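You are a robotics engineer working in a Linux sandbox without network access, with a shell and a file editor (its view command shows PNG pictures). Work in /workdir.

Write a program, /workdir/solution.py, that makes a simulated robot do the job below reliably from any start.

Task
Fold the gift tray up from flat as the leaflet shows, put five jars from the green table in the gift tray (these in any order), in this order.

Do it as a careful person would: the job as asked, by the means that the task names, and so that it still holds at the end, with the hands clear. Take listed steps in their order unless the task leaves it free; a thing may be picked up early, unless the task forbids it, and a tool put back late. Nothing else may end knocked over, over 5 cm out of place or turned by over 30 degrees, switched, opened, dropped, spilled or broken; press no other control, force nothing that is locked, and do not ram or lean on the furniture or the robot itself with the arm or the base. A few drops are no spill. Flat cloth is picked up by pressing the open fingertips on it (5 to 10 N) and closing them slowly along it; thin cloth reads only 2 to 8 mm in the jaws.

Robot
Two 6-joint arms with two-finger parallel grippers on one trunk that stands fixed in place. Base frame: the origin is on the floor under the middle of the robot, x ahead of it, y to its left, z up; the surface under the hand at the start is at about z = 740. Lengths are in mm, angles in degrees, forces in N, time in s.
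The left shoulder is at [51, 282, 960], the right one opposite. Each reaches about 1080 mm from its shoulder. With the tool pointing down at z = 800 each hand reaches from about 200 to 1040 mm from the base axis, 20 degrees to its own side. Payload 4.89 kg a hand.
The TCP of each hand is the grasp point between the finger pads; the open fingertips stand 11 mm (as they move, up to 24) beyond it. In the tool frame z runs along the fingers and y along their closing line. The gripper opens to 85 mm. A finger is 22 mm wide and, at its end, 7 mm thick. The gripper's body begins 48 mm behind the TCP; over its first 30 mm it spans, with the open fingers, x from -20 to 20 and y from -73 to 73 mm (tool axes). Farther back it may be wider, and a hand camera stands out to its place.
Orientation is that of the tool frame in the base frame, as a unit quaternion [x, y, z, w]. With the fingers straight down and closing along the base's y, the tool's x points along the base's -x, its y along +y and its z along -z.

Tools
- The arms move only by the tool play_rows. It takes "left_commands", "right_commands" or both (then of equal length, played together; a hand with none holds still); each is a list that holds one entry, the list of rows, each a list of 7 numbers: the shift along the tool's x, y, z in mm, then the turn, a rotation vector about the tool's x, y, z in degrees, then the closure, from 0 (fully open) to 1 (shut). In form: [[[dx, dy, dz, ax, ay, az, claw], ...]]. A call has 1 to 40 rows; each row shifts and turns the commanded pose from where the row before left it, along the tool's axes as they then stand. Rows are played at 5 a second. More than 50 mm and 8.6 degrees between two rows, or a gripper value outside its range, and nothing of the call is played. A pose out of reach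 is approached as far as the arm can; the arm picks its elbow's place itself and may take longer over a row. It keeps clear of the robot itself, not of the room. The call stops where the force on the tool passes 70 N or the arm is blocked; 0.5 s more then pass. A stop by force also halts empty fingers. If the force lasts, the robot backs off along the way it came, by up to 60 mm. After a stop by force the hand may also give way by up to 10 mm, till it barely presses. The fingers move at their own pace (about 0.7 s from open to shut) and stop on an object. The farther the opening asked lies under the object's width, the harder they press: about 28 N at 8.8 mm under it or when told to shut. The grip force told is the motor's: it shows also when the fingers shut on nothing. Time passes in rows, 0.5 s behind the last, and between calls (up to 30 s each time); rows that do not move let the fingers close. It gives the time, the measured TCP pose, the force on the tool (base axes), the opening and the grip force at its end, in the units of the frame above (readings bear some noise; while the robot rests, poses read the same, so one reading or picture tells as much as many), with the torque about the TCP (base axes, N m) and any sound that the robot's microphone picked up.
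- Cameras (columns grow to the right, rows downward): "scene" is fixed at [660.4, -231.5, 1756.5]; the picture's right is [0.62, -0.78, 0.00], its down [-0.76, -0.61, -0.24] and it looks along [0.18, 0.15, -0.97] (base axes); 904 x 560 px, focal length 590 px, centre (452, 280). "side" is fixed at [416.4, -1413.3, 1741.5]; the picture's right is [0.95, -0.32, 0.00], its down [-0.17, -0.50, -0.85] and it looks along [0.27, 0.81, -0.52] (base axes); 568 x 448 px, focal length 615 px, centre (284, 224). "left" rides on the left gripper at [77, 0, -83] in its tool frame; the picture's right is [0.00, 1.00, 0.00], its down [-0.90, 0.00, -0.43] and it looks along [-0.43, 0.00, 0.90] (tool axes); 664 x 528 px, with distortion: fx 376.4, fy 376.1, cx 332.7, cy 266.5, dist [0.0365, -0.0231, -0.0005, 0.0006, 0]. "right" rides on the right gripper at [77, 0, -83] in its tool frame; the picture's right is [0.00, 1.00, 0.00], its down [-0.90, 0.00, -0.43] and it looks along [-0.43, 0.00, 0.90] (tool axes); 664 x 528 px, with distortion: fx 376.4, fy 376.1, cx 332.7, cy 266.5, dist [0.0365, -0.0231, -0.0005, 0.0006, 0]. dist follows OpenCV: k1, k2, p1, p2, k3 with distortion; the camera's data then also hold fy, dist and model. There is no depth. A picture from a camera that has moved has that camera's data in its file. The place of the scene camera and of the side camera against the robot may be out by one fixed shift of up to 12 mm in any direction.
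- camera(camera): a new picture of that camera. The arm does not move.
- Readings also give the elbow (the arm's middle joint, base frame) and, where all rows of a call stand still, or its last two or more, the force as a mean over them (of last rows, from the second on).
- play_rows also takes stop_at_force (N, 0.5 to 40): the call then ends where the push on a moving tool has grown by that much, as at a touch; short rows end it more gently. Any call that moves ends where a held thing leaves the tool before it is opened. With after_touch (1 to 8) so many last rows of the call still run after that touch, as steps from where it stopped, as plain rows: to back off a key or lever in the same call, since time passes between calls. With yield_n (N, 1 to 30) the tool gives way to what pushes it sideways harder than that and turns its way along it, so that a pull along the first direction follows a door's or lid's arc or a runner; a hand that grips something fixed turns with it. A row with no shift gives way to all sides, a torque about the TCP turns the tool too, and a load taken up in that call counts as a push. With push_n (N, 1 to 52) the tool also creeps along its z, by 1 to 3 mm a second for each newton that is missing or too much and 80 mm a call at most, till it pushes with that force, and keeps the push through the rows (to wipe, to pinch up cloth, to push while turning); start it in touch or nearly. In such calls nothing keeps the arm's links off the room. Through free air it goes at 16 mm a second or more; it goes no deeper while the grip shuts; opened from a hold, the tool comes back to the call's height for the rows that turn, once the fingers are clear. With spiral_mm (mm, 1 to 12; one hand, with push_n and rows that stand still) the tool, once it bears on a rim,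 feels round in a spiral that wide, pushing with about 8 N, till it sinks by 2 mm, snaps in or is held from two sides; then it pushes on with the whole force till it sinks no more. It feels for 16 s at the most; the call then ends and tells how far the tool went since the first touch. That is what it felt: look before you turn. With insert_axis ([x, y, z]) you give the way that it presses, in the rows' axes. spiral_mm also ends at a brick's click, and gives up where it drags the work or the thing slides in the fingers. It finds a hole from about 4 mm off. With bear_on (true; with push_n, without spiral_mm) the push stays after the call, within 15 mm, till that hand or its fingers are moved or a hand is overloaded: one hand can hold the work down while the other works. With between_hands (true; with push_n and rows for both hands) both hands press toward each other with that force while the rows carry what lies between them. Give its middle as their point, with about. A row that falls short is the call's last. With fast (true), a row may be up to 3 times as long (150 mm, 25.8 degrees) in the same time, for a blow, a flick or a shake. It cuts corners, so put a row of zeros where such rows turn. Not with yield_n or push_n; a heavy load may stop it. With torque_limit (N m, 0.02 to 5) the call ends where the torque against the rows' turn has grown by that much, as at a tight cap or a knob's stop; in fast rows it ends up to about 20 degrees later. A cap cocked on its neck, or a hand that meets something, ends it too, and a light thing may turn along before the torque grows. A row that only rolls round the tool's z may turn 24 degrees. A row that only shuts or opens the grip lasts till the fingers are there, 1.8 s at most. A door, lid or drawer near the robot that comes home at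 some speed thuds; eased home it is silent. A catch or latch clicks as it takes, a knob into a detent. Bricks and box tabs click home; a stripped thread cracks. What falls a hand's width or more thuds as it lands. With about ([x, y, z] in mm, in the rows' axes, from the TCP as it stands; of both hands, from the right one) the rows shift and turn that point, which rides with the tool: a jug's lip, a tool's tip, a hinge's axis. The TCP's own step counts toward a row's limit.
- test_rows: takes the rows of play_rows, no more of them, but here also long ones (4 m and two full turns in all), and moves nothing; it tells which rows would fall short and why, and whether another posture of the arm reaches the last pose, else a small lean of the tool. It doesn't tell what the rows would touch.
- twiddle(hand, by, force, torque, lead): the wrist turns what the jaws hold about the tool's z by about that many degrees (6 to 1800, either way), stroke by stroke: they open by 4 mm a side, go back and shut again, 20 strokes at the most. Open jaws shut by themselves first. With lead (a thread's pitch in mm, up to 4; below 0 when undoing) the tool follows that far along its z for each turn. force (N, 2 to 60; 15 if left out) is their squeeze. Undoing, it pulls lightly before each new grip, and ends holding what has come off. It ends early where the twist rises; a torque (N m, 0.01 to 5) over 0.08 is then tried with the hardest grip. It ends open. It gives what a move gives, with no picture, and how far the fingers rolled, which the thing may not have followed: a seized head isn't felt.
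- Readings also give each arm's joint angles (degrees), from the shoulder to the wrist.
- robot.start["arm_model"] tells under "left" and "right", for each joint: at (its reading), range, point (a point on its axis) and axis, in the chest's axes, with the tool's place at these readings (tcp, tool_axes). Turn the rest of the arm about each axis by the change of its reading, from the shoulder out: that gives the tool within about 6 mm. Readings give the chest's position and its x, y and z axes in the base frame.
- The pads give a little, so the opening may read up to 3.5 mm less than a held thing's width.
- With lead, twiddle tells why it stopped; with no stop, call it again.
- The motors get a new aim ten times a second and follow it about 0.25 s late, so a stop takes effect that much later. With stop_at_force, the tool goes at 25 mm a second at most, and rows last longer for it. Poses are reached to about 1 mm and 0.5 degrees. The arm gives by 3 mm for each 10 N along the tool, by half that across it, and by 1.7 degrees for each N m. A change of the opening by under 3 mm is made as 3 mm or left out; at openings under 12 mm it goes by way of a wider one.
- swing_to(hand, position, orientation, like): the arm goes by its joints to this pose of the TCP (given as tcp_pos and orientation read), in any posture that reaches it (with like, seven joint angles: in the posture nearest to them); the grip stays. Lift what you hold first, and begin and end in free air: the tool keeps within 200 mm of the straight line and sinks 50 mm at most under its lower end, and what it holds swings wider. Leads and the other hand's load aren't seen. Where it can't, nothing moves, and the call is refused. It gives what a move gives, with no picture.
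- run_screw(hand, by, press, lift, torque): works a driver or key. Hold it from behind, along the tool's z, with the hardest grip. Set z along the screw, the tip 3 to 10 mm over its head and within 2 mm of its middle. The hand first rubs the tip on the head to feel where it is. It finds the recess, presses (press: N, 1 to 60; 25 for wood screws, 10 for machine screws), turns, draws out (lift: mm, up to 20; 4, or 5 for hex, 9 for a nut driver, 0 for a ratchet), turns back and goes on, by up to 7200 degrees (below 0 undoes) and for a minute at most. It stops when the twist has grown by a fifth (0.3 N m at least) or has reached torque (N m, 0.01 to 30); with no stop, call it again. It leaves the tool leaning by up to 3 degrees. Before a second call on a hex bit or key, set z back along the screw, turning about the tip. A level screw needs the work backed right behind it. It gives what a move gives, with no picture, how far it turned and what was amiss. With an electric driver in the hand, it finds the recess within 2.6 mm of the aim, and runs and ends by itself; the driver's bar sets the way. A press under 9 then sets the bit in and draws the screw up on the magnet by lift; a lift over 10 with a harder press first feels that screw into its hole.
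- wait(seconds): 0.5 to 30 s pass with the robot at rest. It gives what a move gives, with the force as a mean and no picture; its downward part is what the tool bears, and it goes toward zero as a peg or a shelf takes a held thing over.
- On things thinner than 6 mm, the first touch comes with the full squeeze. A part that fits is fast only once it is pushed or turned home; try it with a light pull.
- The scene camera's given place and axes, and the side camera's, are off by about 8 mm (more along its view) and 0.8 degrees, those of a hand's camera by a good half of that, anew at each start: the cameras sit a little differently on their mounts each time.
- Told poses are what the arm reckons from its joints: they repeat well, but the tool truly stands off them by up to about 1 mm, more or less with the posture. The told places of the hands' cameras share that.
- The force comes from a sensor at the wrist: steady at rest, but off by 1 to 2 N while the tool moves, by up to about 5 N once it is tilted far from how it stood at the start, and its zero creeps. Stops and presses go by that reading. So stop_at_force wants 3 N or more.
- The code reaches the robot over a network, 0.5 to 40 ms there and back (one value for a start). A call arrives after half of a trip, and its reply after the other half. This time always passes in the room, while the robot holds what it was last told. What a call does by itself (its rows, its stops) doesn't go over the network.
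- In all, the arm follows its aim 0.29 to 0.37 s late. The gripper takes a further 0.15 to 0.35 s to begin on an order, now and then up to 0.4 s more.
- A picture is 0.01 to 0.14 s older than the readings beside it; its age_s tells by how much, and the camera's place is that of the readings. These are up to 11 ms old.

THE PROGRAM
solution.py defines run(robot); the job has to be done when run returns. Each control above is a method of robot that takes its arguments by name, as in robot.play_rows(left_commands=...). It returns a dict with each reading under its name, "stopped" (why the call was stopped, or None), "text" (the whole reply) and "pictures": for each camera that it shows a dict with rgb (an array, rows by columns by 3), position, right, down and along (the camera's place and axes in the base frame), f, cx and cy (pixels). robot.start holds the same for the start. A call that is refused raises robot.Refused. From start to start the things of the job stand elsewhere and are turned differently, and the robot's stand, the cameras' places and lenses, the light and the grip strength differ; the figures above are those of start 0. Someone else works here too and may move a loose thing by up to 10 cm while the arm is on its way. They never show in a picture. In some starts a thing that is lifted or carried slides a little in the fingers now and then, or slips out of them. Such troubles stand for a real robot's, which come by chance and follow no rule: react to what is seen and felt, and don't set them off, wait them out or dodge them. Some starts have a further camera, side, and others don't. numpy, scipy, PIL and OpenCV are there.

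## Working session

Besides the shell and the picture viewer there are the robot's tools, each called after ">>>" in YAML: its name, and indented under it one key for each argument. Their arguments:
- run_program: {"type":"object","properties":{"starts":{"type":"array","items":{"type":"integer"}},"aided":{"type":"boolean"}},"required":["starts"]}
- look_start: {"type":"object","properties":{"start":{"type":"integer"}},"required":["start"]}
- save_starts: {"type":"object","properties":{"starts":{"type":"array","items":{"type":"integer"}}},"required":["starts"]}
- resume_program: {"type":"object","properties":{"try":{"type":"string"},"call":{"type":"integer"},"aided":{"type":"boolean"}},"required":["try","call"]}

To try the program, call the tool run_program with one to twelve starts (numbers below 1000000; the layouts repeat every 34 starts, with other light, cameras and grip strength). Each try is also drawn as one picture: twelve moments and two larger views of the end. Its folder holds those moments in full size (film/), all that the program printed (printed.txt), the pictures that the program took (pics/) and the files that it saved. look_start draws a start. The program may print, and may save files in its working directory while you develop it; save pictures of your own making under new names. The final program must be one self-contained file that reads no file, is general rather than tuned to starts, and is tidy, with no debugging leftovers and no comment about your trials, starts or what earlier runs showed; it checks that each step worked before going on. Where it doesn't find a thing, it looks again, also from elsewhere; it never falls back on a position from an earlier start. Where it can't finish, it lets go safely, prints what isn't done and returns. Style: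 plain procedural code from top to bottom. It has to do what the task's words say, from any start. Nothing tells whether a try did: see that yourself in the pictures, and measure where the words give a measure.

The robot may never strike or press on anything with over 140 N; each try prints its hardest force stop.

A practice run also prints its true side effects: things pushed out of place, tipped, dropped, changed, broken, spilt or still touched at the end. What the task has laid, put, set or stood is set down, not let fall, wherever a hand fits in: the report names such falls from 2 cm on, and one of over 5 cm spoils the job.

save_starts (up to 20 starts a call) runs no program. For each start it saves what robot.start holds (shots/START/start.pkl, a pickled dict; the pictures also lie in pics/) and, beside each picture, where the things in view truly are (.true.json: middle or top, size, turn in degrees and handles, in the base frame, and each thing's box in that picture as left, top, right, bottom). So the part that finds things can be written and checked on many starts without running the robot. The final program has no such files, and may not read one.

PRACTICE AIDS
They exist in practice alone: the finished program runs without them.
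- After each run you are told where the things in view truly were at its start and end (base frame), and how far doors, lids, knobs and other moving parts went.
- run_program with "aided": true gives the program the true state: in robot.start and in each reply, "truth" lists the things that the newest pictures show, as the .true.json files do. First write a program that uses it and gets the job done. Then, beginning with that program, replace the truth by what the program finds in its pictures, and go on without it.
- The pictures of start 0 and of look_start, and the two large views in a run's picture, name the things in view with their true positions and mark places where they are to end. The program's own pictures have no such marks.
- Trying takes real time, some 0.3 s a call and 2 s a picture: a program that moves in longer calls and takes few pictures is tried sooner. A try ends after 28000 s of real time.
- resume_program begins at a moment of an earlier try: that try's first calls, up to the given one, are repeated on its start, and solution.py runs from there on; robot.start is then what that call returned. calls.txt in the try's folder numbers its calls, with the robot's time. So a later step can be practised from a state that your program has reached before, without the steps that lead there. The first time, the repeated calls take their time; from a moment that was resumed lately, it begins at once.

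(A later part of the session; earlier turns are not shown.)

>>> run_program:
  starts: [123,124,125,126,127,128,129,130,131,132,133,134]
  aided: false

```text
start 123: the program ran to its end; ended at 898 s after 351 calls; force stops 0; side effects: none; picture: runs/035_start123/film.png
truly, at the start (base frame, mm): gift tray middle [729.0, 5.0, 741.0], turned 57.0 degrees; jar middle [929.0, -307.0, 769.0], turned -89.0 degrees; gift tray inside top [726.0, 7.0, 743.0], turned 57.0 degrees; jar middle [1007.0, -338.0, 769.0], turned -76.0 degrees; jar middle [986.0, 359.0, 769.0], turned -53.0 degrees; jar middle [770.0, 300.0, 769.0], turned -67.0 degrees; jar middle [920.0, 266.0, 769.0], turned -137.0 degrees; gift tray right back ear middle [726.0, 186.0, 741.0], turned to 0.0 degrees (shut 90.0, open 0.0); gift tray back wall middle [643.0, 61.0, 741.0], turned to 0.0 degrees (shut 90.0, open 0.0); gift tray right outer wall middle [809.0, 126.0, 741.0], turned to 0.0 degrees (shut 90.0, open 0.0); gift tray right wall top middle [825.0, 151.0, 741.0], turned to 0.0 degrees (shut 90.0, open 0.0); gift tray right inner wall middle [841.0, 176.0, 741.0], turned to 0.0 degrees (shut 90.0, open 0.0)
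truly, at the end (base frame, mm): gift tray middle [690.0, 0.0, 741.0], turned -90.0 degrees; jar middle [724.0, 63.0, 772.0], turned -58.0 degrees; gift tray inside top [694.0, 0.0, 743.0], turned -90.0 degrees; jar middle [723.0, -62.0, 772.0], turned -127.0 degrees; jar middle [689.0, 1.0, 772.0], turned -48.0 degrees; jar middle [653.0, 64.0, 772.0], turned -116.0 degrees; jar middle [653.0, -63.0, 772.0], turned -77.0 degrees; gift tray left wall top middle [690.0, 116.0, 795.0], turned to 89.8 degrees (shut 90.0, open 0.0); gift tray right wall top middle [690.0, -115.0, 795.0], turned to 88.6 degrees (shut 90.0, open 0.0); gift tray left front ear middle [648.0, 116.0, 767.0], turned to 89.6 degrees (shut 90.0, open 0.0); gift tray right front ear middle [648.0, -115.0, 767.0], turned to 89.6 degrees (shut 90.0, open 0.0); gift tray left outer wall middle [690.0, 119.0, 768.0], turned to 89.5 degrees (shut 90.0, open 0.0); gift tray right outer wall middle [690.0, -118.0, 768.0], turned to 89.5 degrees (shut 90.0, open 0.0); gift tray right inner wall middle [690.0, -111.0, 769.0], turned to 90.6 degrees (shut 90.0, open 0.0); gift tray left inner wall middle [690.0, 112.0, 768.0], turned to 89.4 degrees (shut 90.0, open 0.0); gift tray right back ear middle [732.0, -115.0, 767.0], turned to 89.6 degrees (shut 90.0, open 0.0)
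truly, parts that move: gift tray right back ear turns from 90 (shut) to 0 (open) degrees: 0 at the start, -30.9 to 152.7 on the way, 89.6 at the end; gift tray back wall turns from 90 (shut) to 0 (open) degrees: 0 at the start, 0 to 147.9 on the way, 89.4 at the end; gift tray right outer wall turns from 90 (shut) to 0 (open) degrees: 0 at the start, 0 to 90.5 on the way, 89.5 at the end; gift tray right wall top turns from 90 (shut) to 0 (open) degrees: 0 at the start, 0 to 99.6 on the way, 88.6 at the end; gift tray right inner wall turns from 90 (shut) to 0 (open) degrees: 0 at the start, 0 to 108.8 on the way, 90.6 at the end; gift tray left outer wall turns from 90 (shut) to 0 (open) degrees: 0 at the start, 0 to 93.5 on the way, 89.5 at the end; gift tray front wall turns from 90 (shut) to 0 (open) degrees: 0 at the start, 0 to 147.7 on the way, 90.2 at the end; gift tray left back ear turns from 90 (shut) to 0 (open) degrees: 0 at the start, -30.9 to 155.7 on the way, 89.6 at the end
A jar could not be gripped where it was seen.
Done: the tray is folded and holds the five jars.

start 124: the program ran to its end; ended at 904 s after 345 calls; force stops 0; side effects: none; picture: runs/035_start124/film.png
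truly, at the start (base frame, mm): gift tray middle [810.0, 24.0, 741.0], turned -106.0 degrees; jar middle [945.0, 416.0, 769.0], turned -87.0 degrees; gift tray inside top [814.0, 23.0, 743.0], turned -106.0 degrees; jar middle [769.0, -274.0, 769.0], turned -58.0 degrees; jar middle [967.0, -396.0, 769.0], turned -105.0 degrees; jar middle [754.0, 297.0, 769.0], turned -104.0 degrees; jar middle [837.0, 339.0, 769.0], turned -112.0 degrees; gift tray right front ear middle [671.0, -91.0, 741.0], turned to 0.0 degrees (shut 90.0, open 0.0); gift tray right inner wall middle [754.0, -172.0, 741.0], turned to 0.0 degrees (shut 90.0, open 0.0); gift tray right wall top middle [762.0, -144.0, 741.0], turned to 0.0 degrees (shut 90.0, open 0.0); gift tray right outer wall middle [770.0, -115.0, 741.0], turned to 0.0 degrees (shut 90.0, open 0.0); gift tray front wall middle [711.0, 53.0, 741.0], turned to 0.0 degrees (shut 90.0, open 0.0); gift tray right back ear middle [867.0, -148.0, 741.0], turned to 0.0 degrees (shut 90.0, open 0.0)
truly, at the end (base frame, mm): gift tray middle [692.0, -1.0, 741.0], turned 91.0 degrees; jar middle [726.0, 62.0, 772.0], turned -97.0 degrees; gift tray inside top [688.0, -1.0, 743.0], turned 91.0 degrees; jar middle [728.0, -64.0, 772.0], turned -69.0 degrees; jar middle [692.0, 1.0, 772.0], turned -105.0 degrees; jar middle [655.0, 62.0, 772.0], turned -86.0 degrees; jar middle [656.0, -65.0, 772.0], turned -105.0 degrees; gift tray right wall top middle [690.0, 114.0, 795.0], turned to 85.6 degrees (shut 90.0, open 0.0); gift tray left wall top middle [693.0, -116.0, 794.0], turned to 90.6 degrees (shut 90.0, open 0.0); gift tray left back ear middle [651.0, -116.0, 767.0], turned to 89.6 degrees (shut 90.0, open 0.0); gift tray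 right back ear middle [648.0, 114.0, 767.0], turned to 89.6 degrees (shut 90.0, open 0.0); gift tray left outer wall middle [693.0, -119.0, 768.0], turned to 89.5 degrees (shut 90.0, open 0.0); gift tray right outer wall middle [690.0, 118.0, 768.0], turned to 89.5 degrees (shut 90.0, open 0.0); gift tray right inner wall middle [690.0, 111.0, 769.0], turned to 93.6 degrees (shut 90.0, open 0.0); gift tray left inner wall middle [693.0, -112.0, 768.0], turned to 88.6 degrees (shut 90.0, open 0.0); gift tray right front ear middle [733.0, 115.0, 767.0], turned to 89.6 degrees (shut 90.0, open 0.0)
truly, parts that move: gift tray right front ear turns from 90 (shut) to 0 (open) degrees: 0 at the start, -19.9 to 149 on the way, 89.6 at the end; gift tray right inner wall turns from 90 (shut) to 0 (open) degrees: 0 at the start, 0 to 109.8 on the way, 93.6 at the end; gift tray right wall top turns from 90 (shut) to 0 (open) degrees: 0 at the start, 0 to 94 on the way, 85.6 at the end; gift tray right outer wall turns from 90 (shut) to 0 (open) degrees: 0 at the start, 0 to 94 on the way, 89.5 at the end; gift tray front wall turns from 90 (shut) to 0 (open) degrees: 0 at the start, 0 to 143.7 on the way, 89.4 at the end; gift tray right back ear turns from 90 (shut) to 0 (open) degrees: 0 at the start, -23.1 to 155.2 on the way, 89.6 at the end; gift tray left front ear turns from 90 (shut) to 0 (open) degrees: 0 at the start, -19.9 to 154 on the way, 89.6 at the end; gift tray back wall turns from 90 (shut) to 0 (open) degrees: 0 at the start, 0 to 144.9 on the way, 90.2 at the end
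Done: the tray is folded and holds the five jars.

start 125: the program ran to its end; ended at 950 s after 372 calls; force stops 0; side effects: none; picture: runs/035_start125/film.png
truly, at the start (base frame, mm): gift tray middle [858.0, 13.0, 741.0], turned -63.0 degrees; jar middle [821.0, 459.0, 769.0], turned -90.0 degrees; gift tray inside top [862.0, 15.0, 743.0], turned -63.0 degrees; jar middle [922.0, -361.0, 769.0], turned -106.0 degrees; jar middle [810.0, -243.0, 769.0], turned -111.0 degrees; jar middle [885.0, 294.0, 769.0], turned -108.0 degrees; jar middle [832.0, 372.0, 769.0], turned -101.0 degrees; gift tray left inner wall middle [765.0, 195.0, 741.0], turned to 0.0 degrees (shut 90.0, open 0.0); gift tray left wall top middle [778.0, 169.0, 741.0], turned to 0.0 degrees (shut 90.0, open 0.0); gift tray right front ear middle [835.0, -166.0, 741.0], turned to 0.0 degrees (shut 90.0, open 0.0); gift tray left front ear middle [699.0, 100.0, 741.0], turned to 0.0 degrees (shut 90.0, open 0.0); gift tray left outer wall middle [792.0, 142.0, 741.0], turned to 0.0 degrees (shut 90.0, open 0.0); gift tray left back ear middle [881.0, 192.0, 741.0], turned to 0.0 degrees (shut 90.0, open 0.0); gift tray front wall middle [766.0, -34.0, 741.0], turned to 0.0 degrees (shut 90.0, open 0.0); gift tray right wall top middle [938.0, -143.0, 741.0], turned to 0.0 degrees (shut 90.0, open 0.0); gift tray right outer wall middle [924.0, -116.0, 741.0], turned to 0.0 degrees (shut 90.0, open 0.0)
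truly, at the end (base frame, mm): gift tray middle [695.0, 1.0, 741.0], turned 91.0 degrees; jar middle [731.0, 65.0, 772.0], turned -118.0 degrees; gift tray inside top [691.0, 1.0, 743.0], turned 91.0 degrees; jar middle [730.0, -61.0, 772.0], turned -31.0 degrees; jar middle [695.0, 2.0, 772.0], turned -81.0 degrees; jar middle [657.0, 66.0, 772.0], turned -100.0 degrees; jar middle [661.0, -61.0, 772.0], turned -124.0 degrees; gift tray right wall top middle [694.0, 116.0, 795.0], turned to 89.0 degrees (shut 90.0, open 0.0); gift tray left wall top middle [696.0, -115.0, 795.0], turned to 87.7 degrees (shut 90.0, open 0.0); gift tray right back ear middle [652.0, 115.0, 767.0], turned to 89.6 degrees (shut 90.0, open 0.0); gift tray right outer wall middle [694.0, 119.0, 768.0], turned to 89.5 degrees (shut 90.0, open 0.0); gift tray left back ear middle [654.0, -115.0, 767.0], turned to 89.6 degrees (shut 90.0, open 0.0); gift tray left outer wall middle [696.0, -118.0, 768.0], turned to 89.5 degrees (shut 90.0, open 0.0); gift tray right inner wall middle [694.0, 112.0, 769.0], turned to 90.3 degrees (shut 90.0, open 0.0); gift tray left inner wall middle [696.0, -111.0, 769.0], turned to 91.5 degrees (shut 90.0, open 0.0); gift tray right front ear middle [736.0, 116.0, 767.0], turned to 89.6 degrees (shut 90.0, open 0.0)
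truly, parts that move: gift tray left inner wall turns from 90 (shut) to 0 (open) degrees: 0 at the start, 0 to 109 on the way, 91.5 at the end; gift tray left wall top turns from 90 (shut) to 0 (open) degrees: 0 at the start, 0 to 99.7 on the way, 87.7 at the end; gift tray right front ear turns from 90 (shut) to 0 (open) degrees: 0 at the start, -33 to 149.8 on the way, 89.6 at the end; gift tray left front ear turns from 90 (shut) to 0 (open) degrees: 0 at the start, -33 to 155.8 on the way, 89.6 at the end; gift tray left outer wall turns from 90 (shut) to 0 (open) degrees: 0 at the start, -0.1 to 92 on the way, 89.5 at the end; gift tray left back ear turns from 90 (shut) to 0 (open) degrees: 0 at the start, -29.1 to 154.3 on the way, 89.6 at the end; gift tray front wall turns from 90 (shut) to 0 (open) degrees: 0 at the start, 0 to 148.4 on the way, 89.4 at the end; gift tray right wall top turns from 90 (shut) to 0 (open) degrees: 0 at the start, 0 to 99.3 on the way, 89 at the end
A jar slipped out of the fingers.
Done: the tray is folded and holds the five jars.

start 126: the program ran to its end; ended at 867 s after 343 calls; force stops 0; side effects: none; picture: runs/035_start126/film.png
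truly, at the start (base frame, mm): gift tray middle [773.0, -100.0, 741.0], turned -127.0 degrees; jar middle [779.0, 287.0, 769.0], turned -99.0 degrees; gift tray inside top [776.0, -102.0, 743.0], turned -127.0 degrees; jar middle [1007.0, 300.0, 769.0], turned -85.0 degrees; jar middle [944.0, -290.0, 769.0], turned -75.0 degrees; jar middle [836.0, -309.0, 769.0], turned -90.0 degrees; jar middle [751.0, 418.0, 769.0], turned -110.0 degrees; gift tray right front ear middle [602.0, -159.0, 741.0], turned to 0.0 degrees (shut 90.0, open 0.0); gift tray right inner wall middle [651.0, -263.0, 741.0], turned to 0.0 degrees (shut 90.0, open 0.0); gift tray right wall top middle [668.0, -240.0, 741.0], turned to 0.0 degrees (shut 90.0, open 0.0); gift tray right outer wall middle [686.0, -216.0, 741.0], turned to 0.0 degrees (shut 90.0, open 0.0); gift tray left front ear middle [780.0, 81.0, 741.0], turned to 0.0 degrees (shut 90.0, open 0.0); gift tray right back ear middle [765.0, -280.0, 741.0], turned to 0.0 degrees (shut 90.0, open 0.0); gift tray front wall middle [690.0, -38.0, 741.0], turned to 0.0 degrees (shut 90.0, open 0.0); gift tray back wall middle [856.0, -161.0, 741.0], turned to 0.0 degrees (shut 90.0, open 0.0); gift tray left wall top middle [877.0, 41.0, 741.0], turned to 0.0 degrees (shut 90.0, open 0.0)
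truly, at the end (base frame, mm): gift tray middle [685.0, 2.0, 741.0], turned 91.0 degrees; jar middle [720.0, 66.0, 772.0], turned -108.0 degrees; gift tray inside top [681.0, 2.0, 743.0], turned 91.0 degrees; jar middle [723.0, -61.0, 772.0], turned -87.0 degrees; jar middle [684.0, 1.0, 772.0], turned -96.0 degrees; jar middle [645.0, 63.0, 772.0], turned -80.0 degrees; jar middle [652.0, -63.0, 772.0], turned -78.0 degrees; gift tray right wall top middle [683.0, 117.0, 795.0], turned to 89.1 degrees (shut 90.0, open 0.0); gift tray left wall top middle [688.0, -113.0, 795.0], turned to 88.0 degrees (shut 90.0, open 0.0); gift tray right back ear middle [641.0, 116.0, 767.0], turned to 89.6 degrees (shut 90.0, open 0.0); gift tray right outer wall middle [683.0, 120.0, 768.0], turned to 89.5 degrees (shut 90.0, open 0.0); gift tray left back ear middle [646.0, -114.0, 767.0], turned to 89.6 degrees (shut 90.0, open 0.0); gift tray left outer wall middle [688.0, -117.0, 768.0], turned to 89.5 degrees (shut 90.0, open 0.0); gift tray right inner wall middle [683.0, 113.0, 769.0], turned to 90.1 degrees (shut 90.0, open 0.0); gift tray left inner wall middle [688.0, -109.0, 769.0], turned to 91.2 degrees (shut 90.0, open 0.0); gift tray right front ear middle [725.0, 118.0, 767.0], turned to 89.6 degrees (shut 90.0, open 0.0)
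truly, parts that move: gift tray right front ear turns from 90 (shut) to 0 (open) degrees: 0 at the start, -32.1 to 152 on the way, 89.6 at the end; gift tray right inner wall turns from 90 (shut) to 0 (open) degrees: 0 at the start, 0 to 108.4 on the way, 90.1 at the end; gift tray right wall top turns from 90 (shut) to 0 (open) degrees: 0 at the start, 0 to 99.2 on the way, 89.1 at the end; gift tray right outer wall turns from 90 (shut) to 0 (open) degrees: 0 at the start, 0 to 93.3 on the way, 89.5 at the end; gift tray left front ear turns from 90 (shut) to 0 (open) degrees: 0 at the start, -32.1 to 157.4 on the way, 89.6 at the end; gift tray right back ear turns from 90 (shut) to 0 (open) degrees: 0 at the start, -35.3 to 157.3 on the way, 89.6 at the end; gift tray front wall turns from 90 (shut) to 0 (open) degrees: 0 at the start, 0 to 148.2 on the way, 89.4 at the end; gift tray back wall turns from 90 (shut) to 0 (open) degrees: 0 at the start, 0 to 149 on the way, 90.1 at the end
Done: the tray is folded and holds the five jars.

start 127: the program ran to its end; ended at 938 s after 361 calls; force stops 0; side effects: none; picture: runs/035_start127/film.png
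truly, at the start (base frame, mm): gift tray middle [795.0, 73.0, 741.0], turned -74.0 degrees; jar middle [775.0, -264.0, 769.0], turned -103.0 degrees; gift tray inside top [799.0, 74.0, 743.0], turned -74.0 degrees; jar middle [869.0, -292.0, 769.0], turned -65.0 degrees; jar middle [962.0, 473.0, 769.0], turned -71.0 degrees; jar middle [826.0, 335.0, 769.0], turned -117.0 degrees; jar middle [960.0, 329.0, 769.0], turned -101.0 degrees; gift tray right front ear middle [737.0, -98.0, 741.0], turned to 0.0 degrees (shut 90.0, open 0.0); gift tray left inner wall middle [740.0, 269.0, 741.0], turned to 0.0 degrees (shut 90.0, open 0.0); gift tray front wall middle [696.0, 45.0, 741.0], turned to 0.0 degrees (shut 90.0, open 0.0); gift tray left front ear middle [657.0, 189.0, 741.0], turned to 0.0 degrees (shut 90.0, open 0.0); gift tray left wall top middle [748.0, 241.0, 741.0], turned to 0.0 degrees (shut 90.0, open 0.0); gift tray left outer wall middle [756.0, 212.0, 741.0], turned to 0.0 degrees (shut 90.0, open 0.0); gift tray right outer wall middle [834.0, -67.0, 741.0], turned to 0.0 degrees (shut 90.0, open 0.0); gift tray right wall top middle [842.0, -96.0, 741.0], turned to 0.0 degrees (shut 90.0, open 0.0); gift tray right inner wall middle [850.0, -124.0, 741.0], turned to 0.0 degrees (shut 90.0, open 0.0)
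truly, at the end (base frame, mm): gift tray middle [687.0, -1.0, 741.0], turned 90.0 degrees; jar middle [725.0, 65.0, 772.0], turned -112.0 degrees; gift tray inside top [683.0, -1.0, 743.0], turned 90.0 degrees; jar middle [723.0, -65.0, 772.0], turned -115.0 degrees; jar middle [690.0, 1.0, 772.0], turned -78.0 degrees; jar middle [651.0, 61.0, 772.0], turned -85.0 degrees; jar middle [655.0, -62.0, 772.0], turned -74.0 degrees; gift tray left wall top middle [687.0, -116.0, 795.0], turned to 89.8 degrees (shut 90.0, open 0.0); gift tray right wall top middle [687.0, 114.0, 795.0], turned to 88.6 degrees (shut 90.0, open 0.0); gift tray left back ear middle [645.0, -116.0, 767.0], turned to 89.6 degrees (shut 90.0, open 0.0); gift tray left outer wall middle [687.0, -119.0, 768.0], turned to 89.5 degrees (shut 90.0, open 0.0); gift tray right back ear middle [645.0, 114.0, 767.0], turned to 89.6 degrees (shut 90.0, open 0.0); gift tray right outer wall middle [687.0, 118.0, 768.0], turned to 89.5 degrees (shut 90.0, open 0.0); gift tray left inner wall middle [687.0, -112.0, 768.0], turned to 89.5 degrees (shut 90.0, open 0.0); gift tray right inner wall middle [687.0, 110.0, 769.0], turned to 90.6 degrees (shut 90.0, open 0.0); gift tray left front ear middle [729.0, -116.0, 767.0], turned to 89.6 degrees (shut 90.0, open 0.0)
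truly, parts that move: gift tray right front ear turns from 90 (shut) to 0 (open) degrees: 0 at the start, -32.9 to 155.9 on the way, 89.6 at the end; gift tray left inner wall turns from 90 (shut) to 0 (open) degrees: 0 at the start, 0 to 109.6 on the way, 89.5 at the end; gift tray front wall turns from 90 (shut) to 0 (open) degrees: 0 at the start, 0 to 148.4 on the way, 89.4 at the end; gift tray left front ear turns from 90 (shut) to 0 (open) degrees: 0 at the start, -32.9 to 155.7 on the way, 89.6 at the end; gift tray left wall top turns from 90 (shut) to 0 (open) degrees: 0 at the start, 0 to 99.7 on the way, 89.8 at the end; gift tray left outer wall turns from 90 (shut) to 0 (open) degrees: 0 at the start, -0.1 to 92.5 on the way, 89.5 at the end; gift tray right outer wall turns from 90 (shut) to 0 (open) degrees: 0 at the start, 0 to 93.4 on the way, 89.5 at the end; gift tray right wall top turns from 90 (shut) to 0 (open) degrees: 0 at the start, 0 to 99.3 on the way, 88.6 at the end
Done: the tray is folded and holds the five jars.

start 128: the program ran to its end; ended at 813 s after 320 calls; force stops 0; side effects: none; picture: runs/035_start128/film.png
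truly, at the start (base frame, mm): gift tray middle [827.0, 32.0, 741.0], turned -74.0 degrees; jar middle [989.0, 207.0, 769.0], turned -76.0 degrees; gift tray inside top [831.0, 33.0, 743.0], turned -74.0 degrees; jar middle [801.0, 391.0, 769.0], turned -129.0 degrees; jar middle [977.0, 313.0, 769.0], turned -79.0 degrees; jar middle [860.0, -280.0, 769.0], turned -78.0 degrees; jar middle [825.0, -415.0, 769.0], turned -85.0 degrees; gift tray left front ear middle [689.0, 148.0, 741.0], turned to 0.0 degrees (shut 90.0, open 0.0); gift tray left inner wall middle [772.0, 228.0, 741.0], turned to 0.0 degrees (shut 90.0, open 0.0); gift tray left wall top middle [780.0, 200.0, 741.0], turned to 0.0 degrees (shut 90.0, open 0.0); gift tray right front ear middle [770.0, -140.0, 741.0], turned to 0.0 degrees (shut 90.0, open 0.0); gift tray left outer wall middle [788.0, 171.0, 741.0], turned to 0.0 degrees (shut 90.0, open 0.0); gift tray front wall middle [728.0, 4.0, 741.0], turned to 0.0 degrees (shut 90.0, open 0.0); gift tray right wall top middle [875.0, -137.0, 741.0], turned to 0.0 degrees (shut 90.0, open 0.0); gift tray right inner wall middle [883.0, -165.0, 741.0], turned to 0.0 degrees (shut 90.0, open 0.0); gift tray right outer wall middle [867.0, -108.0, 741.0], turned to 0.0 degrees (shut 90.0, open 0.0)
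truly, at the end (base frame, mm): gift tray middle [738.0, 0.0, 741.0], turned 89.0 degrees; jar middle [774.0, 62.0, 772.0], turned -129.0 degrees; gift tray inside top [734.0, 0.0, 743.0], turned 89.0 degrees; jar middle [773.0, -65.0, 772.0], turned -85.0 degrees; jar middle [739.0, 0.0, 772.0], turned -89.0 degrees; jar middle [702.0, 64.0, 772.0], turned -64.0 degrees; jar middle [702.0, -63.0, 772.0], turned -64.0 degrees; gift tray left wall top middle [736.0, -115.0, 795.0], turned to 88.2 degrees (shut 90.0, open 0.0); gift tray right wall top middle [739.0, 115.0, 795.0], turned to 88.2 degrees (shut 90.0, open 0.0); gift tray left back ear middle [695.0, -115.0, 767.0], turned to 89.6 degrees (shut 90.0, open 0.0); gift tray right back ear middle [697.0, 116.0, 767.0], turned to 89.6 degrees (shut 90.0, open 0.0); gift tray left outer wall middle [736.0, -118.0, 768.0], turned to 89.5 degrees (shut 90.0, open 0.0); gift tray right outer wall middle [739.0, 119.0, 768.0], turned to 89.5 degrees (shut 90.0, open 0.0); gift tray left inner wall middle [736.0, -111.0, 769.0], turned to 91.1 degrees (shut 90.0, open 0.0); gift tray right inner wall middle [739.0, 112.0, 769.0], turned to 91.1 degrees (shut 90.0, open 0.0)
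truly, parts that move: gift tray left front ear turns from 90 (shut) to 0 (open) degrees: 0 at the start, -30.3 to 153.1 on the way, 89.6 at the end; gift tray left inner wall turns from 90 (shut) to 0 (open) degrees: 0 at the start, 0 to 108.5 on the way, 91.1 at the end; gift tray left wall top turns from 90 (shut) to 0 (open) degrees: 0 at the start, 0 to 99.7 on the way, 88.2 at the end; gift tray right front ear turns from 90 (shut) to 0 (open) degrees: 0 at the start, -30.3 to 154.2 on the way, 89.6 at the end; gift tray left outer wall turns from 90 (shut) to 0 (open) degrees: 0 at the start, -0.1 to 90.5 on the way, 89.5 at the end; gift tray front wall turns from 90 (shut) to 0 (open) degrees: 0 at the start, 0 to 147.7 on the way, 89.4 at the end; gift tray right wall top turns from 90 (shut) to 0 (open) degrees: 0 at the start, 0 to 99.7 on the way, 88.2 at the end; gift tray right inner wall turns from 90 (shut) to 0 (open) degrees: 0 at the start, 0 to 109 on the way, 91.1 at the end
Done: the tray is folded and holds the five jars.

start 129: the program ran to its end; ended at 883 s after 348 calls; force stops 0; side effects: none; picture: runs/035_start129/film.png
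truly, at the start (base frame, mm): gift tray middle [751.0, -19.0, 741.0], turned -125.0 degrees; jar middle [971.0, 309.0, 769.0], turned -118.0 degrees; gift tray inside top [755.0, -22.0, 743.0], turned -125.0 degrees; jar middle [897.0, -260.0, 769.0], turned -63.0 degrees; jar middle [932.0, 413.0, 769.0], turned -80.0 degrees; jar middle [842.0, 303.0, 769.0], turned -72.0 degrees; jar middle [830.0, -424.0, 769.0], turned -106.0 degrees; gift tray right inner wall middle [634.0, -187.0, 741.0], turned to 0.0 degrees (shut 90.0, open 0.0); gift tray right back ear middle [749.0, -200.0, 741.0], turned to 0.0 degrees (shut 90.0, open 0.0); gift tray right wall top middle [651.0, -163.0, 741.0], turned to 0.0 degrees (shut 90.0, open 0.0); gift tray right outer wall middle [668.0, -138.0, 741.0], turned to 0.0 degrees (shut 90.0, open 0.0); gift tray left front ear middle [753.0, 161.0, 741.0], turned to 0.0 degrees (shut 90.0, open 0.0); gift tray right front ear middle [582.0, -83.0, 741.0], turned to 0.0 degrees (shut 90.0, open 0.0); gift tray front wall middle [667.0, 40.0, 741.0], turned to 0.0 degrees (shut 90.0, open 0.0); gift tray back wall middle [836.0, -79.0, 741.0], turned to 0.0 degrees (shut 90.0, open 0.0); gift tray left wall top middle [852.0, 124.0, 741.0], turned to 0.0 degrees (shut 90.0, open 0.0)
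truly, at the end (base frame, mm): gift tray middle [688.0, 0.0, 741.0], turned 90.0 degrees; jar middle [725.0, 62.0, 772.0], turned -106.0 degrees; gift tray inside top [684.0, 0.0, 743.0], turned 90.0 degrees; jar middle [722.0, -62.0, 772.0], turned -63.0 degrees; jar middle [688.0, 2.0, 772.0], turned -80.0 degrees; jar middle [652.0, 64.0, 772.0], turned -81.0 degrees; jar middle [649.0, -62.0, 772.0], turned -111.0 degrees; gift tray left wall top middle [687.0, -115.0, 795.0], turned to 87.8 degrees (shut 90.0, open 0.0); gift tray right wall top middle [688.0, 115.0, 795.0], turned to 87.9 degrees (shut 90.0, open 0.0); gift tray right back ear middle [646.0, 115.0, 767.0], turned to 89.6 degrees (shut 90.0, open 0.0); gift tray left back ear middle [645.0, -115.0, 767.0], turned to 89.6 degrees (shut 90.0, open 0.0); gift tray left outer wall middle [687.0, -119.0, 768.0], turned to 89.5 degrees (shut 90.0, open 0.0); gift tray right outer wall middle [688.0, 118.0, 768.0], turned to 89.5 degrees (shut 90.0, open 0.0); gift tray left inner wall middle [687.0, -112.0, 769.0], turned to 91.4 degrees (shut 90.0, open 0.0); gift tray right inner wall middle [688.0, 111.0, 769.0], turned to 91.3 degrees (shut 90.0, open 0.0); gift tray left front ear middle [730.0, -115.0, 767.0], turned to 89.6 degrees (shut 90.0, open 0.0)
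truly, parts that move: gift tray right inner wall turns from 90 (shut) to 0 (open) degrees: 0 at the start, 0 to 109.4 on the way, 91.3 at the end; gift tray right back ear turns from 90 (shut) to 0 (open) degrees: 0 at the start, -37.8 to 156.1 on the way, 89.6 at the end; gift tray right wall top turns from 90 (shut) to 0 (open) degrees: 0 at the start, 0 to 99 on the way, 87.9 at the end; gift tray right outer wall turns from 90 (shut) to 0 (open) degrees: 0 at the start, 0 to 93 on the way, 89.5 at the end; gift tray left front ear turns from 90 (shut) to 0 (open) degrees: 0 at the start, -32.1 to 151.7 on the way, 89.6 at the end; gift tray right front ear turns from 90 (shut) to 0 (open) degrees: 0 at the start, -32.1 to 154.9 on the way, 89.6 at the end; gift tray front wall turns from 90 (shut) to 0 (open) degrees: 0 at the start, 0 to 148.2 on the way, 89.4 at the end; gift tray back wall turns from 90 (shut) to 0 (open) degrees: 0 at the start, 0 to 149.6 on the way, 90.3 at the end
A jar slipped out of the fingers.
Done: the tray is folded and holds the five jars.

start 130: the program ran to its end; ended at 926 s after 369 calls; force stops 0; side effects: none; picture: runs/035_start130/film.png
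truly, at the start (base frame, mm): gift tray middle [792.0, 39.0, 741.0], turned -97.0 degrees; jar middle [846.0, -415.0, 769.0], turned -58.0 degrees; gift tray inside top [796.0, 38.0, 743.0], turned -97.0 degrees; jar middle [840.0, 308.0, 769.0], turned -117.0 degrees; jar middle [963.0, 400.0, 769.0], turned -85.0 degrees; jar middle [989.0, 252.0, 769.0], turned -70.0 degrees; jar middle [775.0, -319.0, 769.0], turned -50.0 degrees; gift tray right front ear middle [673.0, -98.0, 741.0], turned to 0.0 degrees (shut 90.0, open 0.0); gift tray right inner wall middle [768.0, -164.0, 741.0], turned to 0.0 degrees (shut 90.0, open 0.0); gift tray right wall top middle [771.0, -135.0, 741.0], turned to 0.0 degrees (shut 90.0, open 0.0); gift tray right outer wall middle [775.0, -105.0, 741.0], turned to 0.0 degrees (shut 90.0, open 0.0)
truly, at the end (base frame, mm): gift tray middle [678.0, -2.0, 741.0], turned 90.0 degrees; jar middle [713.0, 61.0, 772.0], turned -59.0 degrees; gift tray inside top [674.0, -2.0, 743.0], turned 90.0 degrees; jar middle [711.0, -65.0, 772.0], turned -110.0 degrees; jar middle [677.0, -2.0, 772.0], turned -60.0 degrees; jar middle [643.0, 61.0, 772.0], turned -62.0 degrees; jar middle [641.0, -66.0, 772.0], turned -83.0 degrees; gift tray left wall top middle [677.0, -118.0, 795.0], turned to 88.9 degrees (shut 90.0, open 0.0); gift tray right wall top middle [679.0, 113.0, 795.0], turned to 89.2 degrees (shut 90.0, open 0.0); gift tray left back ear middle [635.0, -117.0, 767.0], turned to 89.6 degrees (shut 90.0, open 0.0); gift tray left outer wall middle [677.0, -121.0, 768.0], turned to 89.5 degrees (shut 90.0, open 0.0); gift tray right back ear middle [637.0, 113.0, 767.0], turned to 89.6 degrees (shut 90.0, open 0.0); gift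 tray right outer wall middle [679.0, 116.0, 768.0], turned to 89.5 degrees (shut 90.0, open 0.0); gift tray left inner wall middle [677.0, -114.0, 769.0], turned to 90.3 degrees (shut 90.0, open 0.0); gift tray right inner wall middle [679.0, 109.0, 769.0], turned to 90.1 degrees (shut 90.0, open 0.0); gift tray left front ear middle [719.0, -118.0, 767.0], turned to 89.6 degrees (shut 90.0, open 0.0)
truly, parts that move: gift tray right front ear turns from 90 (shut) to 0 (open) degrees: 0 at the start, -29.7 to 154.9 on the way, 89.6 at the end; gift tray right inner wall turns from 90 (shut) to 0 (open) degrees: 0 at the start, 0 to 109.1 on the way, 90.1 at the end; gift tray right wall top turns from 90 (shut) to 0 (open) degrees: 0 at the start, 0 to 99 on the way, 89.2 at the end; gift tray right outer wall turns from 90 (shut) to 0 (open) degrees: 0 at the start, 0 to 93.5 on the way, 89.5 at the end; gift tray left front ear turns from 90 (shut) to 0 (open) degrees: 0 at the start, -29.7 to 154.7 on the way, 89.6 at the end; gift tray left inner wall turns from 90 (shut) to 0 (open) degrees: 0 at the start, 0 to 109.2 on the way, 90.3 at the end; gift tray front wall turns from 90 (shut) to 0 (open) degrees: 0 at the start, 0 to 147.6 on the way, 89.4 at the end; gift tray back wall turns from 90 (shut) to 0 (open) degrees: 0 at the start, 0 to 148.4 on the way, 90.2 at the end
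A jar slipped out of the fingers.
Done: the tray is folded and holds the five jars.

start 131: the program ran to its end; ended at 879 s after 334 calls; force stops 0; side effects: none; picture: runs/035_start131/film.png
truly, at the start (base frame, mm): gift tray middle [772.0, -65.0, 741.0], turned -87.0 degrees; jar middle [862.0, -426.0, 769.0], turned -79.0 degrees; gift tray inside top [776.0, -64.0, 743.0], turned -87.0 degrees; jar middle [900.0, -313.0, 769.0], turned -61.0 degrees; jar middle [957.0, 267.0, 769.0], turned -70.0 degrees; jar middle [843.0, 325.0, 769.0], turned -76.0 degrees; jar middle [899.0, 186.0, 769.0], turned -103.0 degrees; gift tray left inner wall middle [760.0, 139.0, 741.0], turned to 0.0 degrees (shut 90.0, open 0.0); gift tray left wall top middle [762.0, 110.0, 741.0], turned to 0.0 degrees (shut 90.0, open 0.0); gift tray left front ear middle [662.0, 78.0, 741.0], turned to 0.0 degrees (shut 90.0, open 0.0); gift tray left outer wall middle [763.0, 80.0, 741.0], turned to 0.0 degrees (shut 90.0, open 0.0); gift tray left back ear middle [865.0, 91.0, 741.0], turned to 0.0 degrees (shut 90.0, open 0.0); gift tray front wall middle [669.0, -71.0, 741.0], turned to 0.0 degrees (shut 90.0, open 0.0)
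truly, at the end (base frame, mm): gift tray middle [691.0, 1.0, 741.0], turned 90.0 degrees; jar middle [727.0, 63.0, 772.0], turned -69.0 degrees; gift tray inside top [687.0, 1.0, 743.0], turned 90.0 degrees; jar middle [726.0, -64.0, 772.0], turned -79.0 degrees; jar middle [694.0, 0.0, 772.0], turned -88.0 degrees; jar middle [652.0, 62.0, 772.0], turned -68.0 degrees; jar middle [657.0, -63.0, 772.0], turned -71.0 degrees; gift tray right wall top middle [692.0, 116.0, 795.0], turned to 89.8 degrees (shut 90.0, open 0.0); gift tray left wall top middle [691.0, -114.0, 794.0], turned to 91.0 degrees (shut 90.0, open 0.0); gift tray right back ear middle [650.0, 116.0, 767.0], turned to 89.6 degrees (shut 90.0, open 0.0); gift tray left back ear middle [649.0, -114.0, 767.0], turned to 89.6 degrees (shut 90.0, open 0.0); gift tray right outer wall middle [692.0, 119.0, 768.0], turned to 89.5 degrees (shut 90.0, open 0.0); gift tray left outer wall middle [691.0, -118.0, 768.0], turned to 89.5 degrees (shut 90.0, open 0.0); gift tray right inner wall middle [692.0, 112.0, 768.0], turned to 89.4 degrees (shut 90.0, open 0.0); gift tray left inner wall middle [691.0, -111.0, 768.0], turned to 88.2 degrees (shut 90.0, open 0.0); gift tray right front ear middle [734.0, 116.0, 767.0], turned to 89.6 degrees (shut 90.0, open 0.0)
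truly, parts that move: gift tray left inner wall turns from 90 (shut) to 0 (open) degrees: 0 at the start, 0 to 98.9 on the way, 88.2 at the end; gift tray left wall top turns from 90 (shut) to 0 (open) degrees: 0 at the start, 0 to 99.7 on the way, 91 at the end; gift tray left front ear turns from 90 (shut) to 0 (open) degrees: 0 at the start, -31.6 to 152.8 on the way, 89.6 at the end; gift tray left outer wall turns from 90 (shut) to 0 (open) degrees: 0 at the start, -0.1 to 91.8 on the way, 89.5 at the end; gift tray left back ear turns from 90 (shut) to 0 (open) degrees: 0 at the start, -29.5 to 155.8 on the way, 89.6 at the end; gift tray front wall turns from 90 (shut) to 0 (open) degrees: 0 at the start, 0 to 148.1 on the way, 89.4 at the end; gift tray back wall turns from 90 (shut) to 0 (open) degrees: 0 at the start, 0 to 147.5 on the way, 90.3 at the end; gift tray right front ear turns from 90 (shut) to 0 (open) degrees: 0 at the start, -31.6 to 156 on the way, 89.6 at the end
Done: the tray is folded and holds the five jars.

start 132: the program ran to its end; ended at 938 s after 360 calls; force stops 0; side effects: none; picture: runs/035_start132/film.png
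truly, at the start (base frame, mm): gift tray middle [800.0, -160.0, 741.0], turned 95.0 degrees; jar middle [953.0, 246.0, 769.0], turned -59.0 degrees; gift tray inside top [796.0, -160.0, 743.0], turned 95.0 degrees; jar middle [772.0, 202.0, 769.0], turned -102.0 degrees; jar middle [911.0, -491.0, 769.0], turned -55.0 degrees; jar middle [960.0, -365.0, 769.0], turned -88.0 degrees; jar middle [874.0, 171.0, 769.0], turned -96.0 degrees; gift tray right inner wall middle [781.0, 43.0, 741.0], turned to 0.0 degrees (shut 90.0, open 0.0); gift tray right back ear middle [684.0, -21.0, 741.0], turned to 0.0 degrees (shut 90.0, open 0.0); gift tray right wall top middle [783.0, 14.0, 741.0], turned to 0.0 degrees (shut 90.0, open 0.0); gift tray right outer wall middle [786.0, -16.0, 741.0], turned to 0.0 degrees (shut 90.0, open 0.0); gift tray right front ear middle [887.0, -2.0, 741.0], turned to 0.0 degrees (shut 90.0, open 0.0); gift tray back wall middle [697.0, -170.0, 741.0], turned to 0.0 degrees (shut 90.0, open 0.0)
truly, at the end (base frame, mm): gift tray middle [692.0, 1.0, 741.0], turned -90.0 degrees; jar middle [727.0, 62.0, 772.0], turned -92.0 degrees; gift tray inside top [696.0, 1.0, 743.0], turned -90.0 degrees; jar middle [727.0, -64.0, 772.0], turned -80.0 degrees; jar middle [692.0, 0.0, 772.0], turned -41.0 degrees; jar middle [657.0, 62.0, 772.0], turned -48.0 degrees; jar middle [657.0, -64.0, 772.0], turned -92.0 degrees; gift tray left wall top middle [691.0, 116.0, 795.0], turned to 89.4 degrees (shut 90.0, open 0.0); gift tray right wall top middle [692.0, -115.0, 795.0], turned to 89.1 degrees (shut 90.0, open 0.0); gift tray left front ear middle [649.0, 116.0, 767.0], turned to 89.6 degrees (shut 90.0, open 0.0); gift tray right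 front ear middle [650.0, -115.0, 767.0], turned to 89.6 degrees (shut 90.0, open 0.0); gift tray left outer wall middle [691.0, 119.0, 768.0], turned to 89.5 degrees (shut 90.0, open 0.0); gift tray right outer wall middle [692.0, -118.0, 768.0], turned to 89.5 degrees (shut 90.0, open 0.0); gift tray left inner wall middle [691.0, 112.0, 768.0], turned to 89.8 degrees (shut 90.0, open 0.0); gift tray right inner wall middle [692.0, -111.0, 769.0], turned to 90.1 degrees (shut 90.0, open 0.0); gift tray left back ear middle [734.0, 116.0, 767.0], turned to 89.6 degrees (shut 90.0, open 0.0)
truly, parts that move: gift tray right inner wall turns from 90 (shut) to 0 (open) degrees: 0 at the start, 0 to 109 on the way, 90.1 at the end; gift tray right back ear turns from 90 (shut) to 0 (open) degrees: 0 at the start, -35.8 to 154 on the way, 89.6 at the end; gift tray right wall top turns from 90 (shut) to 0 (open) degrees: 0 at the start, 0 to 99.6 on the way, 89.1 at the end; gift tray right outer wall turns from 90 (shut) to 0 (open) degrees: 0 at the start, -0.1 to 90.8 on the way, 89.5 at the end; gift tray right front ear turns from 90 (shut) to 0 (open) degrees: 0 at the start, -31.1 to 154.2 on the way, 89.6 at the end; gift tray back wall turns from 90 (shut) to 0 (open) degrees: 0 at the start, 0 to 149.1 on the way, 89.4 at the end; gift tray front wall turns from 90 (shut) to 0 (open) degrees: 0 at the start, 0 to 148 on the way, 90.4 at the end; gift tray left back ear turns from 90 (shut) to 0 (open) degrees: 0 at the start, -35.8 to 155.3 on the way, 89.6 at the end
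A jar could not be gripped where it was seen.
Done: the tray is folded and holds the five jars.

start 133: the program ran to its end; ended at 846 s after 325 calls; force stops 0; side effects: none; picture: runs/035_start133/film.png
truly, at the start (base frame, mm): gift tray middle [847.0, 4.0, 741.0], turned -84.0 degrees; jar middle [972.0, 360.0, 769.0], turned -86.0 degrees; gift tray inside top [851.0, 4.0, 743.0], turned -84.0 degrees; jar middle [825.0, 449.0, 769.0], turned -78.0 degrees; jar middle [877.0, -284.0, 769.0], turned -44.0 degrees; jar middle [811.0, 355.0, 769.0], turned -119.0 degrees; jar middle [979.0, -255.0, 769.0], turned -100.0 degrees; gift tray right front ear middle [762.0, -156.0, 741.0], turned to 0.0 degrees (shut 90.0, open 0.0); gift tray right inner wall middle [869.0, -199.0, 741.0], turned to 0.0 degrees (shut 90.0, open 0.0); gift tray right wall top middle [866.0, -170.0, 741.0], turned to 0.0 degrees (shut 90.0, open 0.0); gift tray right outer wall middle [863.0, -141.0, 741.0], turned to 0.0 degrees (shut 90.0, open 0.0); gift tray front wall middle [744.0, -7.0, 741.0], turned to 0.0 degrees (shut 90.0, open 0.0); gift tray left front ear middle [730.0, 141.0, 741.0], turned to 0.0 degrees (shut 90.0, open 0.0); gift tray left inner wall middle [825.0, 207.0, 741.0], turned to 0.0 degrees (shut 90.0, open 0.0); gift tray left wall top middle [828.0, 177.0, 741.0], turned to 0.0 degrees (shut 90.0, open 0.0); gift tray left outer wall middle [832.0, 148.0, 741.0], turned to 0.0 degrees (shut 90.0, open 0.0)
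truly, at the end (base frame, mm): gift tray middle [686.0, 1.0, 741.0], turned 90.0 degrees; jar middle [717.0, 62.0, 772.0], turned -160.0 degrees; gift tray inside top [682.0, 1.0, 743.0], turned 90.0 degrees; jar middle [721.0, -62.0, 772.0], turned -82.0 degrees; jar middle [683.0, 2.0, 772.0], turned -38.0 degrees; jar middle [650.0, 62.0, 772.0], turned -82.0 degrees; jar middle [651.0, -60.0, 772.0], turned -111.0 degrees; gift tray right wall top middle [686.0, 116.0, 795.0], turned to 88.6 degrees (shut 90.0, open 0.0); gift tray left wall top middle [686.0, -115.0, 795.0], turned to 88.0 degrees (shut 90.0, open 0.0); gift tray right back ear middle [644.0, 116.0, 767.0], turned to 89.6 degrees (shut 90.0, open 0.0); gift tray right outer wall middle [686.0, 119.0, 768.0], turned to 89.5 degrees (shut 90.0, open 0.0); gift tray left back ear middle [644.0, -114.0, 767.0], turned to 89.6 degrees (shut 90.0, open 0.0); gift tray left outer wall middle [686.0, -118.0, 768.0], turned to 89.5 degrees (shut 90.0, open 0.0); gift tray right inner wall middle [686.0, 112.0, 769.0], turned to 90.6 degrees (shut 90.0, open 0.0); gift tray left inner wall middle [686.0, -111.0, 769.0], turned to 91.2 degrees (shut 90.0, open 0.0); gift tray right front ear middle [728.0, 116.0, 767.0], turned to 89.6 degrees (shut 90.0, open 0.0)
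truly, parts that move: gift tray right front ear turns from 90 (shut) to 0 (open) degrees: 0 at the start, -29.1 to 155.7 on the way, 89.6 at the end; gift tray right inner wall turns from 90 (shut) to 0 (open) degrees: 0 at the start, 0 to 108.5 on the way, 90.6 at the end; gift tray right wall top turns from 90 (shut) to 0 (open) degrees: 0 at the start, 0 to 96.9 on the way, 88.6 at the end; gift tray right outer wall turns from 90 (shut) to 0 (open) degrees: 0 at the start, 0 to 93.3 on the way, 89.5 at the end; gift tray front wall turns from 90 (shut) to 0 (open) degrees: 0 at the start, 0 to 147.4 on the way, 89.4 at the end; gift tray left front ear turns from 90 (shut) to 0 (open) degrees: 0 at the start, -29.1 to 153.3 on the way, 89.6 at the end; gift tray left inner wall turns from 90 (shut) to 0 (open) degrees: 0 at the start, 0 to 108.4 on the way, 91.2 at the end; gift tray left wall top turns from 90 (shut) to 0 (open) degrees: 0 at the start, 0 to 99.3 on the way, 88 at the end
Done: the tray is folded and holds the five jars.

start 134: the program ran to its end; ended at 832 s after 332 calls; force stops 0; side effects: none; picture: runs/035_start134/film.png
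truly, at the start (base frame, mm): gift tray middle [779.0, 40.0, 741.0], turned -100.0 degrees; jar middle [862.0, -260.0, 769.0], turned -61.0 degrees; gift tray inside top [783.0, 39.0, 743.0], turned -100.0 degrees; jar middle [906.0, 460.0, 769.0], turned -84.0 degrees; jar middle [778.0, 342.0, 769.0], turned -142.0 degrees; jar middle [992.0, -339.0, 769.0], turned -62.0 degrees; jar middle [896.0, 369.0, 769.0], turned -126.0 degrees; gift tray left front ear middle [705.0, 205.0, 741.0], turned to 0.0 degrees (shut 90.0, open 0.0); gift tray left inner wall middle [815.0, 241.0, 741.0], turned to 0.0 degrees (shut 90.0, open 0.0); gift tray left wall top middle [810.0, 212.0, 741.0], turned to 0.0 degrees (shut 90.0, open 0.0); gift tray left outer wall middle [805.0, 183.0, 741.0], turned to 0.0 degrees (shut 90.0, open 0.0); gift tray right front ear middle [653.0, -89.0, 741.0], turned to 0.0 degrees (shut 90.0, open 0.0); gift tray left back ear middle [906.0, 169.0, 741.0], turned to 0.0 degrees (shut 90.0, open 0.0); gift tray right inner wall middle [743.0, -161.0, 741.0], turned to 0.0 degrees (shut 90.0, open 0.0); gift tray right wall top middle [748.0, -132.0, 741.0], turned to 0.0 degrees (shut 90.0, open 0.0); gift tray front wall middle [678.0, 58.0, 741.0], turned to 0.0 degrees (shut 90.0, open 0.0)
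truly, at the end (base frame, mm): gift tray middle [684.0, 0.0, 741.0], turned 90.0 degrees; jar middle [719.0, 62.0, 772.0], turned -134.0 degrees; gift tray inside top [680.0, 0.0, 743.0], turned 90.0 degrees; jar middle [720.0, -63.0, 772.0], turned -72.0 degrees; jar middle [682.0, -1.0, 772.0], turned -122.0 degrees; jar middle [650.0, 63.0, 772.0], turned -84.0 degrees; jar middle [645.0, -63.0, 772.0], turned -67.0 degrees; gift tray right wall top middle [684.0, 115.0, 795.0], turned to 89.5 degrees (shut 90.0, open 0.0); gift tray left wall top middle [685.0, -115.0, 795.0], turned to 87.7 degrees (shut 90.0, open 0.0); gift tray right back ear middle [642.0, 115.0, 767.0], turned to 89.6 degrees (shut 90.0, open 0.0); gift tray left back ear middle [643.0, -115.0, 767.0], turned to 89.6 degrees (shut 90.0, open 0.0); gift tray right outer wall middle [684.0, 119.0, 768.0], turned to 89.5 degrees (shut 90.0, open 0.0); gift tray left outer wall middle [685.0, -118.0, 768.0], turned to 89.5 degrees (shut 90.0, open 0.0); gift tray right inner wall middle [684.0, 111.0, 768.0], turned to 89.8 degrees (shut 90.0, open 0.0); gift tray left inner wall middle [685.0, -111.0, 769.0], turned to 91.5 degrees (shut 90.0, open 0.0); gift tray right front ear middle [726.0, 115.0, 767.0], turned to 89.6 degrees (shut 90.0, open 0.0)
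truly, parts that move: gift tray left front ear turns from 90 (shut) to 0 (open) degrees: 0 at the start, -28.3 to 153.9 on the way, 89.6 at the end; gift tray left inner wall turns from 90 (shut) to 0 (open) degrees: 0 at the start, 0 to 109.3 on the way, 91.5 at the end; gift tray left wall top turns from 90 (shut) to 0 (open) degrees: 0 at the start, 0 to 99.7 on the way, 87.7 at the end; gift tray left outer wall turns from 90 (shut) to 0 (open) degrees: 0 at the start, 0 to 92 on the way, 89.5 at the end; gift tray right front ear turns from 90 (shut) to 0 (open) degrees: 0 at the start, -28.3 to 154.3 on the way, 89.6 at the end; gift tray left back ear turns from 90 (shut) to 0 (open) degrees: 0 at the start, -29 to 153.3 on the way, 89.6 at the end; gift tray right inner wall turns from 90 (shut) to 0 (open) degrees: 0 at the start, 0 to 109.3 on the way, 89.8 at the end; gift tray right wall top turns from 90 (shut) to 0 (open) degrees: 0 at the start, 0 to 99.4 on the way, 89.5 at the end
Done: the tray is folded and holds the five jars.
```

```bash
cd /workdir && cmp solution.py dev/main_035.py && echo same && wc solution.py && ls runs | grep '^035' && ls runs/035_start123* runs/035_start123*/film && grep -n "open(\|imwrite\|\.save(\|truth\|pickle" solution.py
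```

```text
same
 1033  5918 44136 solution.py
035_start123
035_start124
035_start125
035_start126
035_start127
035_start128
035_start129
035_start130
035_start131
035_start132
035_start133
035_start134
runs/035_start123:
calls.txt
film
film.png
pics
printed.txt
solution.py

runs/035_start123/film:
00_0s.png
01_47s.png
02_74s.png
03_115s.png
04_157s.png
05_221s.png
06_280s.png
07_395s.png
08_490s.png
09_678s.png
10_799s.png
11_898s.png
```

```bash
cd /workdir && for d in runs/035_start*/; do echo "== $d"; cat $d/printed.txt; done
```

```text
== runs/035_start123/
A jar could not be gripped where it was seen.
Done: the tray is folded and holds the five jars.
== runs/035_start124/
Done: the tray is folded and holds the five jars.
== runs/035_start125/
A jar slipped out of the fingers.
Done: the tray is folded and holds the five jars.
== runs/035_start126/
Done: the tray is folded and holds the five jars.
== runs/035_start127/
Done: the tray is folded and holds the five jars.
== runs/035_start128/
Done: the tray is folded and holds the five jars.
== runs/035_start129/
A jar slipped out of the fingers.
Done: the tray is folded and holds the five jars.
== runs/035_start130/
A jar slipped out of the fingers.
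Done: the tray is folded and holds the five jars.
== runs/035_start131/
Done: the tray is folded and holds the five jars.
== runs/035_start132/
A jar could not be gripped where it was seen.
Done: the tray is folded and holds the five jars.
== runs/035_start133/
Done: the tray is folded and holds the five jars.
== runs/035_start134/
Done: the tray is folded and holds the five jars.
```

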